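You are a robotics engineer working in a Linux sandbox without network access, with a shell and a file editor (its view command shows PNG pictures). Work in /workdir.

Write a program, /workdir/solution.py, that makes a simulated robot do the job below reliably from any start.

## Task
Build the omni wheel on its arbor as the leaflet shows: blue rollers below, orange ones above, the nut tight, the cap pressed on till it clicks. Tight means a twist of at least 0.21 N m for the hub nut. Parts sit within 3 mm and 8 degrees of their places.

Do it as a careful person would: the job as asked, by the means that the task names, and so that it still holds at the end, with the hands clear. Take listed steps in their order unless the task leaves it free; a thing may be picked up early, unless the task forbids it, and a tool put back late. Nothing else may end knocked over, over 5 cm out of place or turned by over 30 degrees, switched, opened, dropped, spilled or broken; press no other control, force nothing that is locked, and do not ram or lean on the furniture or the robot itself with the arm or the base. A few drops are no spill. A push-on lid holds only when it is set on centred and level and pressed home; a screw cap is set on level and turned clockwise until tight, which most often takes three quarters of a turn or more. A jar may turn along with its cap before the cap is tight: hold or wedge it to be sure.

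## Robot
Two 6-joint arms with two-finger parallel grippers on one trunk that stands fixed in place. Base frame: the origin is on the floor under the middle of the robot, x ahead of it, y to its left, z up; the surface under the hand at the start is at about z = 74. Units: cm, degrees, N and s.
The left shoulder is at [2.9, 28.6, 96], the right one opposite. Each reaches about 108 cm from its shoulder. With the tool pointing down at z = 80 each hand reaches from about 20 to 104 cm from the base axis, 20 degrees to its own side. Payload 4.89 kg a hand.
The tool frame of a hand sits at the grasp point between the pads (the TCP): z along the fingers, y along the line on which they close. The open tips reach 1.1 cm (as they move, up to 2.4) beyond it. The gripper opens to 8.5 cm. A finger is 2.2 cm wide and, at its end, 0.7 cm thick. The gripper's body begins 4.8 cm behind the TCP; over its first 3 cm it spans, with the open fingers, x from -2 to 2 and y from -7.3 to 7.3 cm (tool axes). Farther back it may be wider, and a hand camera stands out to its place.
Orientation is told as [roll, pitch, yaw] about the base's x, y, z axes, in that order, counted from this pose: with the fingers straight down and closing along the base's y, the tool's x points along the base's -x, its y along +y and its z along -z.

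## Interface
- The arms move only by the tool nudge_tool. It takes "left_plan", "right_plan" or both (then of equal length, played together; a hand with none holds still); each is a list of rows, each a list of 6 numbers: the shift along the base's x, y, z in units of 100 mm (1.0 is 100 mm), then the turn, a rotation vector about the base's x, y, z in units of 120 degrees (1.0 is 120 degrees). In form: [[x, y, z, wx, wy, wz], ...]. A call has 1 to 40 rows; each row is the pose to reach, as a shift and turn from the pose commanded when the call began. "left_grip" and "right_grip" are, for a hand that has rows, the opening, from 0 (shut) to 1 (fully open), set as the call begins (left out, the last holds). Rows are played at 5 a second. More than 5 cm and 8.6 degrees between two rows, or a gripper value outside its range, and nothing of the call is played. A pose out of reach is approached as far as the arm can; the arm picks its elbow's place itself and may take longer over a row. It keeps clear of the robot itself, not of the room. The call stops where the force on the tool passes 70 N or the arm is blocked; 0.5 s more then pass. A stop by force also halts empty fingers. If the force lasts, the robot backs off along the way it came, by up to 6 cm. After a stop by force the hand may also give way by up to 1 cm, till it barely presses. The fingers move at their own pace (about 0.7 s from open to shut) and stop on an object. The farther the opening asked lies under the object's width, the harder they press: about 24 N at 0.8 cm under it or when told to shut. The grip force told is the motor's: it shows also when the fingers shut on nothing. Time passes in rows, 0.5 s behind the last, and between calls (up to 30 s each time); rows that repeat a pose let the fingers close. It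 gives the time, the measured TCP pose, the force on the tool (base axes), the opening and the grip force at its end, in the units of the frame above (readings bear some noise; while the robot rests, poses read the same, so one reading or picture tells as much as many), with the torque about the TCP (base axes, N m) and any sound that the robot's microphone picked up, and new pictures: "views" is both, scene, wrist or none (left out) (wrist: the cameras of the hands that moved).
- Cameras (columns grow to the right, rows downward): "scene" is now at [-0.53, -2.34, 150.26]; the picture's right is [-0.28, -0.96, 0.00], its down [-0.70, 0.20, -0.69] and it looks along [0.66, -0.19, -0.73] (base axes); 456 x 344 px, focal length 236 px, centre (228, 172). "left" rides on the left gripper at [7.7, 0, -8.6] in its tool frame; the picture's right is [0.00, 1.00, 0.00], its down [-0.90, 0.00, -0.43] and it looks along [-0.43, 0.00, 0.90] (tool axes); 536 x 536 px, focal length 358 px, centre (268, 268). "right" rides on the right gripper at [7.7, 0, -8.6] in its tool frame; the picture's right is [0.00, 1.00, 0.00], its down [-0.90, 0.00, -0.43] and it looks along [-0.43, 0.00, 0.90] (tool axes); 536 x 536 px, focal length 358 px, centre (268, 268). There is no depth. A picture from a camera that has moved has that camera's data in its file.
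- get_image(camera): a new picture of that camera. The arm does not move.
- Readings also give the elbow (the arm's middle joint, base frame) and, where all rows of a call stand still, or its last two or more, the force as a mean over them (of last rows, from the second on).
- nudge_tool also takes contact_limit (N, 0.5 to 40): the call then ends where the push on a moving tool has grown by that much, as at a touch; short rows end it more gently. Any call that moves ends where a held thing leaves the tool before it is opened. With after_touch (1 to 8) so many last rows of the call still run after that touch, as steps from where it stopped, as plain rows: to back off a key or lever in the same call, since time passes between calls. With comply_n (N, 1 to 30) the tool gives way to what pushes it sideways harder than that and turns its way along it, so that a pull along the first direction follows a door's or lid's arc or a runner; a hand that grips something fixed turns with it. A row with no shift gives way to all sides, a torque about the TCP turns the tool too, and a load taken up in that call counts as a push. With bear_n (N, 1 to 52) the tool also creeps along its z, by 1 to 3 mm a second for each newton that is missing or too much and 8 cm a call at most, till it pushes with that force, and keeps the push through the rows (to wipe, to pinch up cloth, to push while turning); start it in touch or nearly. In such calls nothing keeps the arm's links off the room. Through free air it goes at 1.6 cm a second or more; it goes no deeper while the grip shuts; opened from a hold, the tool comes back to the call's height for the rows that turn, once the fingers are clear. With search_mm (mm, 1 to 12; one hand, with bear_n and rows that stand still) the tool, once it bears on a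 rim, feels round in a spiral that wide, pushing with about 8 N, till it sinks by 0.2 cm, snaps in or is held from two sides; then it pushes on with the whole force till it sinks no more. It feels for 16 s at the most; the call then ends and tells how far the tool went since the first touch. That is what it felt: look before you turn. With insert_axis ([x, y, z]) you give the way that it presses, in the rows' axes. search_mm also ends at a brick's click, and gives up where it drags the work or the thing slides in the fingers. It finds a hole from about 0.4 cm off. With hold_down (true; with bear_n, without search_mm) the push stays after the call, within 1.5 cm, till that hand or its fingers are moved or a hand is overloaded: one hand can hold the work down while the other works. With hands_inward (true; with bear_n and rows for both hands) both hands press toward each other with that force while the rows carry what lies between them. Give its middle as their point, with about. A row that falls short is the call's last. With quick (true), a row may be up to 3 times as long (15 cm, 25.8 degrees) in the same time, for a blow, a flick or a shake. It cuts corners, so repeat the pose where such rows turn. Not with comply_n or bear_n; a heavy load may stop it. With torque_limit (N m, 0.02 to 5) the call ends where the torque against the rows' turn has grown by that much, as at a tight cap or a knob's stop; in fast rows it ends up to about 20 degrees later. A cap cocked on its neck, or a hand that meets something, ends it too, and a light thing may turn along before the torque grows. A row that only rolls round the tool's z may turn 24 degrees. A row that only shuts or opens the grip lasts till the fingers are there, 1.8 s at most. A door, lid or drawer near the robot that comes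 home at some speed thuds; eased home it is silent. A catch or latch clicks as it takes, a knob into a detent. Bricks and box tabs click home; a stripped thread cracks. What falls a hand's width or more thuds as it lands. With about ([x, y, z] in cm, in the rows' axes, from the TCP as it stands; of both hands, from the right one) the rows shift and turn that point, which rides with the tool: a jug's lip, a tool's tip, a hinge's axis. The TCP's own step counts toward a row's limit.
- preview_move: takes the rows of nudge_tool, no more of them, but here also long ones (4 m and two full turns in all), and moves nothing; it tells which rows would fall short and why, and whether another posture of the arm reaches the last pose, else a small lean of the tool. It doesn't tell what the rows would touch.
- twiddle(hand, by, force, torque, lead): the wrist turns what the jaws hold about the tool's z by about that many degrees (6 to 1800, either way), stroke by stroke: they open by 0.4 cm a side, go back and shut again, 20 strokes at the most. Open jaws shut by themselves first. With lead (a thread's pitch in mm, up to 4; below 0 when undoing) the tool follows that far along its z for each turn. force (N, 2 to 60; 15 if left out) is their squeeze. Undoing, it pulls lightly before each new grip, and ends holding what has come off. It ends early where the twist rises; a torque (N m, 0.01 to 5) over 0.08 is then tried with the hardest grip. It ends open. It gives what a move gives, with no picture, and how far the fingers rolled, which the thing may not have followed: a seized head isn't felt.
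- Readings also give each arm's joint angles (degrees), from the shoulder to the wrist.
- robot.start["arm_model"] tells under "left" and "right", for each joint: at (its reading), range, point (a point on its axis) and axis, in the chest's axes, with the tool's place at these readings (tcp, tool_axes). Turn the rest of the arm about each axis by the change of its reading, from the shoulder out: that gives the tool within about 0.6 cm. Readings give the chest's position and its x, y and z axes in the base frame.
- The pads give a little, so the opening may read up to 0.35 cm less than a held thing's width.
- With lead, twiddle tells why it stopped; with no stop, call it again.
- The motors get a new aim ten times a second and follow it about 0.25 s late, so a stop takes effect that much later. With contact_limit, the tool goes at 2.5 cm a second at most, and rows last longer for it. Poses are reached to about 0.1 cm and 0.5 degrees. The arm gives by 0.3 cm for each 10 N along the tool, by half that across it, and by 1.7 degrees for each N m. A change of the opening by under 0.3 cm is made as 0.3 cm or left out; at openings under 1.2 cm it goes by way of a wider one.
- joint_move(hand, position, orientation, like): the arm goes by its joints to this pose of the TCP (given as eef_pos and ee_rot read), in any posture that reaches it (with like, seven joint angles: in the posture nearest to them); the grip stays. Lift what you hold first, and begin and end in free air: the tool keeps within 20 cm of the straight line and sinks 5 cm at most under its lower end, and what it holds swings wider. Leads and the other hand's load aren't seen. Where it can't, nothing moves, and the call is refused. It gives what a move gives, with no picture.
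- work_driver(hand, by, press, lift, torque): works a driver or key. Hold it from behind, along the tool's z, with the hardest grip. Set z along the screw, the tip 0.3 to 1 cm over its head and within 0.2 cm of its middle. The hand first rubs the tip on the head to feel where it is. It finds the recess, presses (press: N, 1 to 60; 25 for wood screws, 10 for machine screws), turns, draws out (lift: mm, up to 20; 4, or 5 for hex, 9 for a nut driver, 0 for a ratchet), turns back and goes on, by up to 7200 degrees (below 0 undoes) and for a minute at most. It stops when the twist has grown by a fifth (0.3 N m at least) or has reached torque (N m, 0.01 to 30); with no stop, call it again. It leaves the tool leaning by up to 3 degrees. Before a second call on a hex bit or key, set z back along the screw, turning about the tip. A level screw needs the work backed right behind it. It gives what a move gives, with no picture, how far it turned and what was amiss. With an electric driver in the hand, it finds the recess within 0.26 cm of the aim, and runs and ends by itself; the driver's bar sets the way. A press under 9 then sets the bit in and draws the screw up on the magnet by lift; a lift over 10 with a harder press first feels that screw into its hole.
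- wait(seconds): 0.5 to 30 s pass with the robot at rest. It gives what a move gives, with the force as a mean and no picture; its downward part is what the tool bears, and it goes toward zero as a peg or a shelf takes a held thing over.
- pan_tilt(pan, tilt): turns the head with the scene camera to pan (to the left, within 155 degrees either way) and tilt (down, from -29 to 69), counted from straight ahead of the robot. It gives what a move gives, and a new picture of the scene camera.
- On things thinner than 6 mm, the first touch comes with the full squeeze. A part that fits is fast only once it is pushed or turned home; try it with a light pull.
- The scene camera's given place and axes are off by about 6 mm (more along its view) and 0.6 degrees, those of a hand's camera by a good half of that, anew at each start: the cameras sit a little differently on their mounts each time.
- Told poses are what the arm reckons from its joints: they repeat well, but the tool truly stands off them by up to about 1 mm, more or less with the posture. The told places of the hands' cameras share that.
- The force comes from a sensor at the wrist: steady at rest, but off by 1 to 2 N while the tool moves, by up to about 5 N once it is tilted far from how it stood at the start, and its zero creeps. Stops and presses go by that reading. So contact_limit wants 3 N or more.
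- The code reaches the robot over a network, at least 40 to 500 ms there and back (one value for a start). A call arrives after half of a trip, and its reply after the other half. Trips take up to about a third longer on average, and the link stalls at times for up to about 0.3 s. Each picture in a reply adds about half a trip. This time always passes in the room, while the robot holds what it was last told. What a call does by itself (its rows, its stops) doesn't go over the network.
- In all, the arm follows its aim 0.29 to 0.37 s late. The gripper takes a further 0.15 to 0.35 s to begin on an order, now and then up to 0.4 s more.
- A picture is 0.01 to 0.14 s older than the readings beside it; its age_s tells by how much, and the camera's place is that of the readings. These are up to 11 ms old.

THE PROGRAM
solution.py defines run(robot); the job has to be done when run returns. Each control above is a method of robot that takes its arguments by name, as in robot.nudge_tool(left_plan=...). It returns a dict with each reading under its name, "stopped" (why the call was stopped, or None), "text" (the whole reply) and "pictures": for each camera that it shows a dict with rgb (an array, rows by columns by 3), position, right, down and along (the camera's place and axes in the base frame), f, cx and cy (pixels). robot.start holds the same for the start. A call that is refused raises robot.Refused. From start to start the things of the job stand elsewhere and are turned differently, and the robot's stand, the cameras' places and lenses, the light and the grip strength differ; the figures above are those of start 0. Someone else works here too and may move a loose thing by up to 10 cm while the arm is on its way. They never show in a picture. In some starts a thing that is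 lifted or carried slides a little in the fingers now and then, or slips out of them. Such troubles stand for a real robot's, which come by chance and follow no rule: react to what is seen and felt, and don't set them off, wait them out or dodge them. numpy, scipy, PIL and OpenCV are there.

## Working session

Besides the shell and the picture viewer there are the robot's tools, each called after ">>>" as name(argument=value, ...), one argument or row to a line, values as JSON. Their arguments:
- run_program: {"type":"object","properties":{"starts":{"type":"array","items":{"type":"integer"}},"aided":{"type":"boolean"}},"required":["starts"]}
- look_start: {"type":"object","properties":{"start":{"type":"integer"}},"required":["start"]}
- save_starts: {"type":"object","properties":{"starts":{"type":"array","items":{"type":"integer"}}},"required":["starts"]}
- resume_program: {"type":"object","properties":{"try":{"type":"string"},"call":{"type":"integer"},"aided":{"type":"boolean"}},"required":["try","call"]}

Start 0 reads:
time_s: 0.0
left_eef_pos: [53.32, 17.25, 105.75]
left_ee_rot: [0.0, 0.1, 0.0]
left_contact_force: [0.0, 0.0, 0.0]
left_ft_torque: [0.0, 0.0, 0.0]
left_opening: 8.53
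left_gripper_force: 0.0
left_joint angles: [13.1, 4.6, 0.0, 97.8, 102.3, 90.0, 13.1]
left_elbow: [9.19, 40.48, 138.4]
right_eef_pos: [52.81, -37.09, 101.64]
right_ee_rot: [0.0, 0.0, 0.0]
right_contact_force: [0.0, 0.0, 0.0]
right_ft_torque: [0.0, 0.0, 0.0]
right_opening: 8.53
right_gripper_force: 0.0
right_joint angles: [-10.5, -2.7, 0.0, 111.5, 108.8, 90.0, -10.5]
right_elbow: [4.18, -40.88, 138.51]
chest position: [-0.0, -0.0, 95.99]
chest axes: [[1.0, 0.0, 0.0], [0.0, 1.0, 0.0], [0.0, 0.0, 1.0]]
head pan, tilt: [-16.2, 46.5]
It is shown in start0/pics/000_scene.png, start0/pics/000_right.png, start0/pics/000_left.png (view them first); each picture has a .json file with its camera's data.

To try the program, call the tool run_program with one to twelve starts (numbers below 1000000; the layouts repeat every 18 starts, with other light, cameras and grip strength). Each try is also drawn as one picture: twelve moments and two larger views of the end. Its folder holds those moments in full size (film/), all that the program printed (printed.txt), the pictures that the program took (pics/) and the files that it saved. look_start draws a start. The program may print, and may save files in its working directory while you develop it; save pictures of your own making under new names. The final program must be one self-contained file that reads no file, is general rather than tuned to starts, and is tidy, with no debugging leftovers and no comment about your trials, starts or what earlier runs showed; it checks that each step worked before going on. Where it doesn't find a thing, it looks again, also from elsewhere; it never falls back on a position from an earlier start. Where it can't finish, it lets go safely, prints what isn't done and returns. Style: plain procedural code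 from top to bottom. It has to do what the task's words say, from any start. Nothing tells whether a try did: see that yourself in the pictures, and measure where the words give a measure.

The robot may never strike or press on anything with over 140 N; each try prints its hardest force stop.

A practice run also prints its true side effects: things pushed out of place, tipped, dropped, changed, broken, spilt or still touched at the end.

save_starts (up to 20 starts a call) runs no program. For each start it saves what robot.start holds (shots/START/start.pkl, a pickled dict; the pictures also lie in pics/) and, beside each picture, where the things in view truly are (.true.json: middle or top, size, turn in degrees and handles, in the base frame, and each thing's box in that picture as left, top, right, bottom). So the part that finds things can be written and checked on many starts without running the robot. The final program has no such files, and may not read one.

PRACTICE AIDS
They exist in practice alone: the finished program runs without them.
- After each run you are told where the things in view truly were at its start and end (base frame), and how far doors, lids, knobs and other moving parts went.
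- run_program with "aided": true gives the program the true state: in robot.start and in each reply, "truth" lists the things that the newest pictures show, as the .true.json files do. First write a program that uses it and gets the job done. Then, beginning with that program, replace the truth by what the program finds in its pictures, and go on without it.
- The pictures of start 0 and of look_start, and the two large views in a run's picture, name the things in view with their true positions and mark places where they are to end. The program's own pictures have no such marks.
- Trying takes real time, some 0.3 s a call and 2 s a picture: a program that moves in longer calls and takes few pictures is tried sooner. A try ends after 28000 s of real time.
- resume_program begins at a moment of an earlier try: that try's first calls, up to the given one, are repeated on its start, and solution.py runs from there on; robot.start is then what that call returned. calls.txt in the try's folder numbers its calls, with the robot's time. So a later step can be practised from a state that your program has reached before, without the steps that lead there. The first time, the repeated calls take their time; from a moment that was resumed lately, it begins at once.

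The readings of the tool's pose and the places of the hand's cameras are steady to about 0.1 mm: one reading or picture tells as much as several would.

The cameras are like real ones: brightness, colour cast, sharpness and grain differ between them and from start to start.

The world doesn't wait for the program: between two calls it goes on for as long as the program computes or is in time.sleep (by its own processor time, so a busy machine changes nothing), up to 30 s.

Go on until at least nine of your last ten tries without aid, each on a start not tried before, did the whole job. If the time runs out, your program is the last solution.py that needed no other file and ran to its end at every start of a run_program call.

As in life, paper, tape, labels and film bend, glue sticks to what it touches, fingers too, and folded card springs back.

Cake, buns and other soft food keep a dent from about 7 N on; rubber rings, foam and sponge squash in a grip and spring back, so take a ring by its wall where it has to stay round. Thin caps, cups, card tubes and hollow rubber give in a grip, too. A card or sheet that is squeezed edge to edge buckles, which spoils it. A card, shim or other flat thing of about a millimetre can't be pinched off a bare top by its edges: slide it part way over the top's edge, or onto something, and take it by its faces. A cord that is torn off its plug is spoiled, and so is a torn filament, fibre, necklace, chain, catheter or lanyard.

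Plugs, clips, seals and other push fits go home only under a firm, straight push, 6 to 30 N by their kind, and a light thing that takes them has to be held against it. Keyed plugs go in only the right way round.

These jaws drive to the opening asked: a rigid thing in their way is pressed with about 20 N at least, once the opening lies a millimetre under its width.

```bash
cd /workdir; ls -laR . | head -50; cat start0/pics/*.json; nproc; free -g; python3 -V; pip list 2>/dev/null
```

```text
.:
total 16
drwxr-xr-x  4 agent agent 4096 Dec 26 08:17 .
drwxr-xr-x 22 root  root  4096 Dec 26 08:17 ..
drwxr-xr-x  2 agent agent 4096 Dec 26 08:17 pics
drwxr-xr-x  3 agent agent 4096 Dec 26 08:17 start0

./pics:
total 8
drwxr-xr-x 2 agent agent 4096 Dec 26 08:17 .
drwxr-xr-x 4 agent agent 4096 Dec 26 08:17 ..

./start0:
total 12
drwxr-xr-x 3 agent agent 4096 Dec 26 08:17 .
drwxr-xr-x 4 agent agent 4096 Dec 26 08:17 ..
drwxr-xr-x 2 agent agent 4096 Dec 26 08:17 pics

./start0/pics:
total 1068
drwxr-xr-x 2 agent agent   4096 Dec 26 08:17 .
drwxr-xr-x 3 agent agent   4096 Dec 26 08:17 ..
-rw-r--r-- 1 agent agent    193 Jan  1  1970 000_left.json
-rw-r--r-- 1 agent agent 447356 Jan  1  1970 000_left.png
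-rw-r--r-- 1 agent agent    193 Jan  1  1970 000_right.json
-rw-r--r-- 1 agent agent 352409 Jan  1  1970 000_right.png
-rw-r--r-- 1 agent agent    196 Jan  1  1970 000_scene.json
-rw-r--r-- 1 agent agent 264970 Jan  1  1970 000_scene.png
{"position": [45.66, 17.25, 114.37], "right": [0.0004, 1.0, 0.0005], "down": [0.9031, -0.0006, 0.4295], "along": [0.4295, 0.0003, -0.9031], "f": 358.1, "cx": 268.0, "cy": 268.0, "age_s": 0.021}{"position": [45.14, -37.12, 110.28], "right": [0.0004, 1.0, 0.001], "down": [0.9024, -0.0007, 0.4309], "along": [0.4309, 0.0007, -0.9024], "f": 358.1, "cx": 268.0, "cy": 268.0, "age_s": 0.024}{"position": [-0.53, -2.34, 150.26], "right": [-0.2782, -0.9605, 0.0], "down": [-0.6971, 0.2019, -0.688], "along": [0.6608, -0.1914, -0.7258], "f": 236.3, "cx": 228.0, "cy": 172.0, "age_s": 0.032}2
               total        used        free      shared  buff/cache   available
Mem:               3           0           3           0           0           3
Swap:              0           0           0
Python 3.13.15
```

View /workdir/start0/pics/000_scene.png

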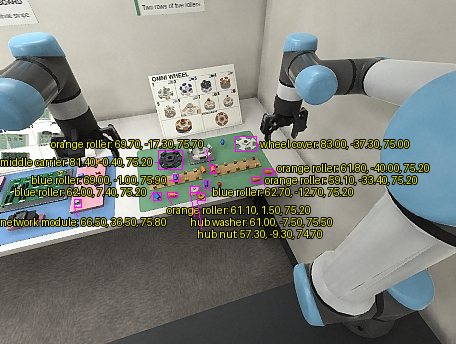

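View /workdir/start0/pics/000_right.png

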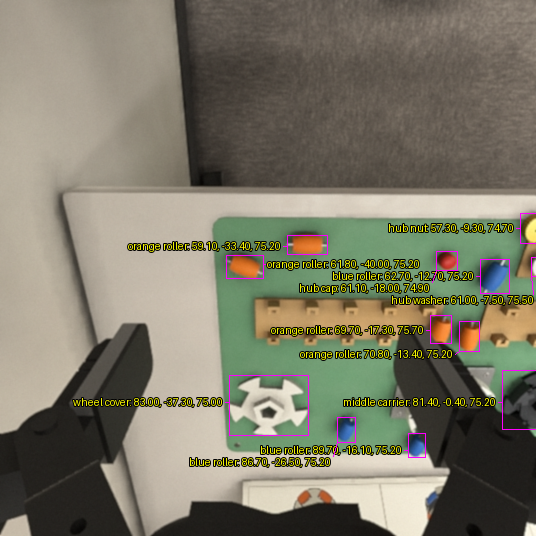

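View /workdir/start0/pics/000_left.png

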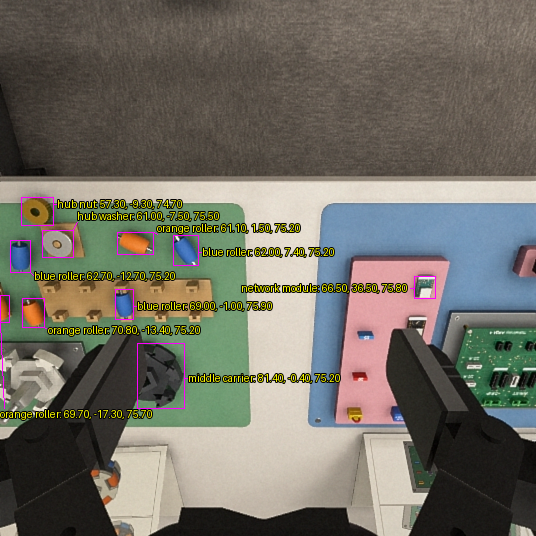

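>>> save_starts(
  starts=[0,1,2,3,4,5,6,7,8,9,10,11,12,13,14,15,16,17],
)

```text
shots/0: start.pkl, pics/000_scene.true.json, pics/000_right.true.json, pics/000_left.true.json
shots/1: start.pkl, pics/000_scene.true.json, pics/000_right.true.json, pics/000_left.true.json
shots/2: start.pkl, pics/000_scene.true.json, pics/000_right.true.json, pics/000_left.true.json
shots/3: start.pkl, pics/000_scene.true.json, pics/000_right.true.json, pics/000_left.true.json
shots/4: start.pkl, pics/000_scene.true.json, pics/000_right.true.json, pics/000_left.true.json
shots/5: start.pkl, pics/000_scene.true.json, pics/000_right.true.json, pics/000_left.true.json
shots/6: start.pkl, pics/000_scene.true.json, pics/000_right.true.json, pics/000_left.true.json
shots/7: start.pkl, pics/000_scene.true.json, pics/000_right.true.json, pics/000_left.true.json
shots/8: start.pkl, pics/000_scene.true.json, pics/000_right.true.json, pics/000_left.true.json
shots/9: start.pkl, pics/000_scene.true.json, pics/000_right.true.json, pics/000_left.true.json
shots/10: start.pkl, pics/000_scene.true.json, pics/000_right.true.json, pics/000_left.true.json
shots/11: start.pkl, pics/000_scene.true.json, pics/000_right.true.json, pics/000_left.true.json
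shots/12: start.pkl, pics/000_scene.true.json, pics/000_right.true.json, pics/000_left.true.json
shots/13: start.pkl, pics/000_scene.true.json, pics/000_right.true.json, pics/000_left.true.json
shots/14: start.pkl, pics/000_scene.true.json, pics/000_right.true.json, pics/000_left.true.json
shots/15: start.pkl, pics/000_scene.true.json, pics/000_right.true.json, pics/000_left.true.json
shots/16: start.pkl, pics/000_scene.true.json, pics/000_right.true.json, pics/000_left.true.json
shots/17: start.pkl, pics/000_scene.true.json, pics/000_right.true.json, pics/000_left.true.json
```

>>> look_start(
  start=1,
)

```text
time_s: 0.0
left_eef_pos: [55.94, 3.83, 103.55]
left_ee_rot: [0.0, 0.0, 0.1]
left_contact_force: [0.0, 0.0, 0.0]
left_ft_torque: [0.0, 0.0, 0.0]
left_opening: 8.51
left_gripper_force: 0.0
left_joint angles: [25.1, 18.1, 0.0, 84.7, 102.8, 90.0, 25.1]
left_elbow: [17.6, 35.79, 136.39]
right_eef_pos: [50.68, -46.62, 102.01]
right_ee_rot: [0.0, -0.1, 0.0]
right_contact_force: [0.0, 0.0, 0.0]
right_ft_torque: [0.0, 0.0, 0.0]
right_opening: 8.51
right_gripper_force: 0.0
right_joint angles: [-23.3, -6.1, 0.0, 114.0, 108.1, 90.0, -23.3]
right_elbow: [2.1, -39.61, 138.3]
chest position: [-0.01, -0.0, 95.97]
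chest axes: [[1.0, 0.0004, 0.0], [-0.0004, 1.0, 0.0], [0.0, 0.0, 1.0]]
head pan, tilt: [-16.1, 44.6]
pictures: runs/002_start1/pics/000_scene.png, runs/002_start1/pics/000_right.png, runs/002_start1/pics/000_left.png
```

```bash
cd /workdir; ls -R shots/0; cat shots/0/pics/*.true.json; python3 -c "
import pickle
d=pickle.load(open('shots/0/start.pkl','rb'))
for k,v in d.items():
    if k!='pictures': print(k,':',v)
for k,v in d['pictures'].items(): print(k,{a:(b if a!='rgb' else b.shape) for a,b in v.items()})
"
```

```text
shots/0:
pics
start.pkl

shots/0/pics:
000_left.json
000_left.png
000_left.true.json
000_right.json
000_right.png
000_right.true.json
000_scene.json
000_scene.png
000_scene.true.json
{"time_s": 0.0, "things": [{"name": "middle carrier", "centre": [81.4, -0.4, 75.2], "size": [10.7, 10.6, 2.1], "yaw": 121.0, "tilt": 0, "foot_top_z": [74.2, 76.3], "box": [137, 343, 184, 408]}, {"name": "wheel cover", "centre": [83.0, -37.3, 75.0], "size": [10.7, 10.4, 1.5], "yaw": -131.0, "tilt": 0, "foot_top_z": [74.2, 75.7]}, {"name": "blue roller", "centre": [62.7, -12.7, 75.2], "size": [4.2, 2.0, 2.0], "yaw": 166.0, "tilt": 0, "foot_top_z": [74.2, 76.2], "box": [10, 240, 30, 272]}, {"name": "blue roller", "centre": [89.7, -16.1, 75.2], "size": [4.2, 2.0, 2.0], "yaw": -9.0, "tilt": 0, "foot_top_z": [74.2, 76.2]}, {"name": "blue roller", "centre": [69.0, -1.0, 75.9], "size": [4.2, 2.0, 2.0], "yaw": 0.0, "tilt": 0, "foot_top_z": [74.9, 76.9], "box": [115, 289, 133, 319]}, {"name": "blue roller", "centre": [62.0, 7.4, 75.2], "size": [4.2, 2.0, 2.0], "yaw": -153.0, "tilt": 0, "foot_top_z": [74.2, 76.2], "box": [173, 235, 198, 265]}, {"name": "blue roller", "centre": [86.7, -26.5, 75.2], "size": [4.2, 2.0, 2.0], "yaw": -12.0, "tilt": 0, "foot_top_z": [74.2, 76.2]}, {"name":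 "orange roller", "centre": [61.1, 1.5, 75.2], "size": [4.2, 2.0, 2.0], "yaw": -115.0, "tilt": 0, "foot_top_z": [74.2, 76.2], "box": [117, 232, 153, 254]}, {"name": "orange roller", "centre": [59.1, -33.4, 75.2], "size": [4.2, 2.0, 2.0], "yaw": 90.0, "tilt": 0, "foot_top_z": [74.2, 76.2]}, {"name": "orange roller", "centre": [70.8, -13.4, 75.2], "size": [4.2, 2.0, 2.0], "yaw": 4.0, "tilt": 0, "foot_top_z": [74.2, 76.2], "box": [22, 298, 44, 327]}, {"name": "orange roller", "centre": [61.8, -40.0, 75.2], "size": [4.2, 2.0, 2.0], "yaw": -112.0, "tilt": 0, "foot_top_z": [74.2, 76.2]}, {"name": "orange roller", "centre": [69.7, -17.3, 75.7], "size": [4.2, 2.0, 2.0], "yaw": 177.0, "tilt": 0, "foot_top_z": [74.7, 76.7], "box": [0, 295, 9, 322]}, {"name": "hub washer", "centre": [61.0, -7.5, 75.5], "size": [3.4, 3.4, 0.3], "yaw": -90.0, "tilt": 0, "foot_top_z": [75.4, 75.7], "box": [42, 230, 73, 257]}, {"name": "hub nut", "centre": [57.3, -9.3, 74.7], "size": [3.0, 3.0, 1.0], "yaw": 85.0, "tilt": 0, "foot_top_z": [74.2, 75.2], "box": [21, 197, 53, 225]}, {"name": "hub cap", "centre": [61.1, -18.0, 74.9], "size": [1.8, 1.8, 1.4], "yaw": 113.0, "tilt": 0, "foot_top_z": [74.2, 75.5]}, {"name": "network module", "centre": [66.5, 36.5, 75.8], "size": [2.0, 3.0, 1.6], "yaw": -90.0, "tilt": 0, "foot_top_z": [75.0, 76.6], "box": [414, 276, 435, 298]}]}{"time_s": 0.0, "things": [{"name": "middle carrier", "centre": [81.4, -0.4, 75.2], "size": [10.7, 10.6, 2.1], "yaw": 121.0, "tilt": 0, "foot_top_z": [74.2, 76.3], "box": [502, 370, 536, 429]}, {"name": "wheel cover", "centre": [83.0, -37.3, 75.0], "size": [10.7, 10.4, 1.5], "yaw": -131.0, "tilt": 0, "foot_top_z": [74.2, 75.7], "box": [229, 375, 308, 435]}, {"name": "blue roller", "centre": [62.7, -12.7, 75.2], "size": [4.2, 2.0, 2.0], "yaw":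 166.0, "tilt": 0, "foot_top_z": [74.2, 76.2], "box": [480, 259, 509, 293]}, {"name": "blue roller", "centre": [89.7, -16.1, 75.2], "size": [4.2, 2.0, 2.0], "yaw": -9.0, "tilt": 0, "foot_top_z": [74.2, 76.2], "box": [408, 433, 425, 457]}, {"name": "blue roller", "centre": [69.0, -1.0, 75.9], "size": [4.2, 2.0, 2.0], "yaw": 0.0, "tilt": 0, "foot_top_z": [74.9, 76.9]}, {"name": "blue roller", "centre": [62.0, 7.4, 75.2], "size": [4.2, 2.0, 2.0], "yaw": -153.0, "tilt": 0, "foot_top_z": [74.2, 76.2]}, {"name": "blue roller", "centre": [86.7, -26.5, 75.2], "size": [4.2, 2.0, 2.0], "yaw": -12.0, "tilt": 0, "foot_top_z": [74.2, 76.2], "box": [337, 417, 355, 442]}, {"name": "orange roller", "centre": [61.1, 1.5, 75.2], "size": [4.2, 2.0, 2.0], "yaw": -115.0, "tilt": 0, "foot_top_z": [74.2, 76.2]}, {"name": "orange roller", "centre": [59.1, -33.4, 75.2], "size": [4.2, 2.0, 2.0], "yaw": 90.0, "tilt": 0, "foot_top_z": [74.2, 76.2], "box": [287, 235, 327, 254]}, {"name": "orange roller", "centre": [70.8, -13.4, 75.2], "size": [4.2, 2.0, 2.0], "yaw": 4.0, "tilt": 0, "foot_top_z": [74.2, 76.2], "box": [459, 321, 479, 351]}, {"name": "orange roller", "centre": [61.8, -40.0, 75.2], "size": [4.2, 2.0, 2.0], "yaw": -112.0, "tilt": 0, "foot_top_z": [74.2, 76.2], "box": [226, 255, 263, 278]}, {"name": "orange roller", "centre": [69.7, -17.3, 75.7], "size": [4.2, 2.0, 2.0], "yaw": 177.0, "tilt": 0, "foot_top_z": [74.7, 76.7], "box": [430, 315, 451, 343]}, {"name": "hub washer", "centre": [61.0, -7.5, 75.5], "size": [3.4, 3.4, 0.3], "yaw": -90.0, "tilt": 0, "foot_top_z": [75.4, 75.7], "box": [531, 257, 536, 276]}, {"name": "hub nut", "centre": [57.3, -9.3, 74.7], "size": [3.0, 3.0, 1.0], "yaw": 85.0, "tilt": 0, "foot_top_z": [74.2, 75.2], "box": [520, 213, 536, 243]}, {"name": "hub cap", "centre":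 [61.1, -18.0, 74.9], "size": [1.8, 1.8, 1.4], "yaw": 113.0, "tilt": 0, "foot_top_z": [74.2, 75.5], "box": [436, 251, 457, 270]}, {"name": "network module", "centre": [66.5, 36.5, 75.8], "size": [2.0, 3.0, 1.6], "yaw": -90.0, "tilt": 0, "foot_top_z": [75.0, 76.6]}]}{"time_s": 0.0, "things": [{"name": "middle carrier", "centre": [81.4, -0.4, 75.2], "size": [10.7, 10.6, 2.1], "yaw": 121.0, "tilt": 0, "foot_top_z": [74.2, 76.3], "box": [158, 150, 182, 169]}, {"name": "wheel cover", "centre": [83.0, -37.3, 75.0], "size": [10.7, 10.4, 1.5], "yaw": -131.0, "tilt": 0, "foot_top_z": [74.2, 75.7], "box": [235, 136, 256, 151]}, {"name": "blue roller", "centre": [62.7, -12.7, 75.2], "size": [4.2, 2.0, 2.0], "yaw": 166.0, "tilt": 0, "foot_top_z": [74.2, 76.2], "box": [204, 180, 208, 188]}, {"name": "blue roller", "centre": [89.7, -16.1, 75.2], "size": [4.2, 2.0, 2.0], "yaw": -9.0, "tilt": 0, "foot_top_z": [74.2, 76.2]}, {"name": "blue roller", "centre": [69.0, -1.0, 75.9], "size": [4.2, 2.0, 2.0], "yaw": 0.0, "tilt": 0, "foot_top_z": [74.9, 76.9], "box": [173, 174, 178, 181]}, {"name": "blue roller", "centre": [62.0, 7.4, 75.2], "size": [4.2, 2.0, 2.0], "yaw": -153.0, "tilt": 0, "foot_top_z": [74.2, 76.2], "box": [153, 192, 161, 200]}, {"name": "blue roller", "centre": [86.7, -26.5, 75.2], "size": [4.2, 2.0, 2.0], "yaw": -12.0, "tilt": 0, "foot_top_z": [74.2, 76.2]}, {"name": "orange roller", "centre": [61.1, 1.5, 75.2], "size": [4.2, 2.0, 2.0], "yaw": -115.0, "tilt": 0, "foot_top_z": [74.2, 76.2], "box": [167, 192, 177, 197]}, {"name": "orange roller", "centre": [59.1, -33.4, 75.2], "size": [4.2, 2.0, 2.0], "yaw": 90.0, "tilt": 0, "foot_top_z": [74.2, 76.2], "box": [251, 177, 261, 182]}, {"name": "orange roller", "centre": [70.8, -13.4, 75.2], "size": [4.2, 2.0, 2.0], "yaw": 4.0, "tilt":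 0, "foot_top_z": [74.2, 76.2]}, {"name": "orange roller", "centre": [61.8, -40.0, 75.2], "size": [4.2, 2.0, 2.0], "yaw": -112.0, "tilt": 0, "foot_top_z": [74.2, 76.2], "box": [263, 169, 273, 174]}, {"name": "orange roller", "centre": [69.7, -17.3, 75.7], "size": [4.2, 2.0, 2.0], "yaw": 177.0, "tilt": 0, "foot_top_z": [74.7, 76.7], "box": [210, 165, 215, 173]}, {"name": "hub washer", "centre": [61.0, -7.5, 75.5], "size": [3.4, 3.4, 0.3], "yaw": -90.0, "tilt": 0, "foot_top_z": [75.4, 75.7], "box": [190, 186, 199, 192]}, {"name": "hub nut", "centre": [57.3, -9.3, 74.7], "size": [3.0, 3.0, 1.0], "yaw": 85.0, "tilt": 0, "foot_top_z": [74.2, 75.2], "box": [197, 193, 205, 200]}, {"name": "hub cap", "centre": [61.1, -18.0, 74.9], "size": [1.8, 1.8, 1.4], "yaw": 113.0, "tilt": 0, "foot_top_z": [74.2, 75.5]}, {"name": "network module", "centre": [66.5, 36.5, 75.8], "size": [2.0, 3.0, 1.6], "yaw": -90.0, "tilt": 0, "foot_top_z": [75.0, 76.6], "box": [74, 199, 81, 207]}]}stopped : None
text : time_s: 0.0
left_eef_pos: [53.32, 17.25, 105.75]
left_ee_rot: [0.0, 0.1, 0.0]
left_contact_force: [0.0, 0.0, 0.0]
left_ft_torque: [0.0, 0.0, 0.0]
left_opening: 8.53
left_gripper_force: 0.0
left_joint angles: [13.1, 4.6, 0.0, 97.8, 102.3, 90.0, 13.1]
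left_elbow: [9.19, 40.48, 138.4]
right_eef_pos: [52.81, -37.09, 101.64]
right_ee_rot: [0.0, 0.0, 0.0]
right_contact_force: [0.0, 0.0, 0.0]
right_ft_torque: [0.0, 0.0, 0.0]
right_opening: 8.53
right_gripper_force: 0.0
right_joint angles: [-10.5, -2.7, 0.0, 111.5, 108.8, 90.0, -10.5]
right_elbow: [4.18, -40.88, 138.51]
chest position: [-0.0, -0.0, 95.99]
chest axes: [[1.0, 0.0, 0.0], [0.0, 1.0, 0.0], [0.0, 0.0, 1.0]]
head pan, tilt: [-16.2, 46.5]
time_s : 0.0
left_eef_pos : [53.32, 17.25, 105.75]
left_ee_rot : [0.0, 0.1, 0.0]
left_contact_force : [0.0, 0.0, 0.0]
left_ft_torque : [0.0, 0.0, 0.0]
left_opening : 8.53
left_gripper_force : 0.0
left_joint angles : [13.1, 4.6, 0.0, 97.8, 102.3, 90.0, 13.1]
left_elbow : [9.19, 40.48, 138.4]
right_eef_pos : [52.81, -37.09, 101.64]
right_ee_rot : [0.0, 0.0, 0.0]
right_contact_force : [0.0, 0.0, 0.0]
right_ft_torque : [0.0, 0.0, 0.0]
right_opening : 8.53
right_gripper_force : 0.0
right_joint angles : [-10.5, -2.7, 0.0, 111.5, 108.8, 90.0, -10.5]
right_elbow : [4.18, -40.88, 138.51]
chest position : [-0.0, -0.0, 95.99]
chest axes : [[1.0, 0.0, 0.0], [0.0, 1.0, 0.0], [0.0, 0.0, 1.0]]
head pan, tilt : [-16.2, 46.5]
arm_model : {'left': {'at': [13.06, 4.61, 0.0, 97.76, 102.33, 89.96, 13.05], 'range': [[-170.0, 170.0], [-95.0, 112.0], [0.0, 0.0], [2.0, 164.0], [-66.0, 273.0], [-170.0, 170.0], [-175.0, 175.0]], 'point': [[6.0, 42.0, 0.0], [2.88, 28.56, 0.0], [2.88, 28.56, 0.0], [9.17, 40.54, 42.36], [46.47, 31.89, 33.96], [43.6, 19.52, 33.96], [53.33, 17.25, 23.96]], 'axis': [[0.0, 0.0, -1.0], [0.226, 0.9741, 0.0], [0.0, 0.0, 0.0], [0.226, 0.9741, 0.0], [-0.226, -0.9741, 0.0], [0.9741, -0.226, -0.0007], [0.0009, 0.0006, 1.0]], 'slides': [False, False, False, False, False, False, False], 'tcp': [53.32, 17.24, 9.75], 'tool_axes': [[-1.0, 0.0002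, 0.0009], [0.0002, 1.0, -0.0006], [-0.0009, -0.0006, -1.0]]}, 'right': {'at': [-10.55, -2.7, 0.0, 111.49, 108.83, 90.0, -10.55], 'range': [[-170.0, 170.0], [-95.0, 112.0], [0.0, 0.0], [2.0, 164.0], [-66.0, 273.0], [-170.0, 170.0], [-175.0, 175.0]], 'point': [[6.0, -42.0, 0.0], [8.53, -28.43, 0.0], [8.53, -28.43, 0.0], [4.16, -40.95, 42.45], [40.64, -47.74, 29.83], [42.97, -35.25, 29.83], [52.81, -37.08, 19.84]], 'axis': [[0.0, 0.0, 1.0], [0.183, 0.9831, 0.0], [0.0, 0.0, 0.0], [0.183, 0.9831, 0.0], [-0.183, -0.9831, 0.0], [-0.9831, 0.183, -0.0007], [0.0007, -0.0001, -1.0]], 'slides': [False, False, False, False, False, False, False], 'tcp': [52.82, -37.08, 5.63], 'tool_axes': [[-1.0, 0.0, -0.0007], [0.0, 1.0, -0.0001], [0.0007, -0.0001, -1.0]]}}
scene {'position': array([ -0.53,  -2.34, 150.26]), 'right': array([-0.2782, -0.9605,  0.    ]), 'down': array([-0.6971,  0.2019, -0.688 ]), 'along': array([ 0.6608, -0.1914, -0.7258]), 'f': 236.3, 'cx': 228.0, 'cy': 172.0, 'age_s': 0.032, 'rgb': (344, 456, 3)}
right {'position': array([ 45.14, -37.12, 110.28]), 'right': array([4.e-04, 1.e+00, 1.e-03]), 'down': array([ 9.024e-01, -7.000e-04,  4.309e-01]), 'along': array([ 4.309e-01,  7.000e-04, -9.024e-01]), 'f': 358.1, 'cx': 268.0, 'cy': 268.0, 'age_s': 0.024, 'rgb': (536, 536, 3)}
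left {'position': array([ 45.66,  17.25, 114.37]), 'right': array([4.e-04, 1.e+00, 5.e-04]), 'down': array([ 9.031e-01, -6.000e-04,  4.295e-01]), 'along': array([ 4.295e-01,  3.000e-04, -9.031e-01]), 'f': 358.1, 'cx': 268.0, 'cy': 268.0, 'age_s': 0.021, 'rgb': (536, 536, 3)}
```

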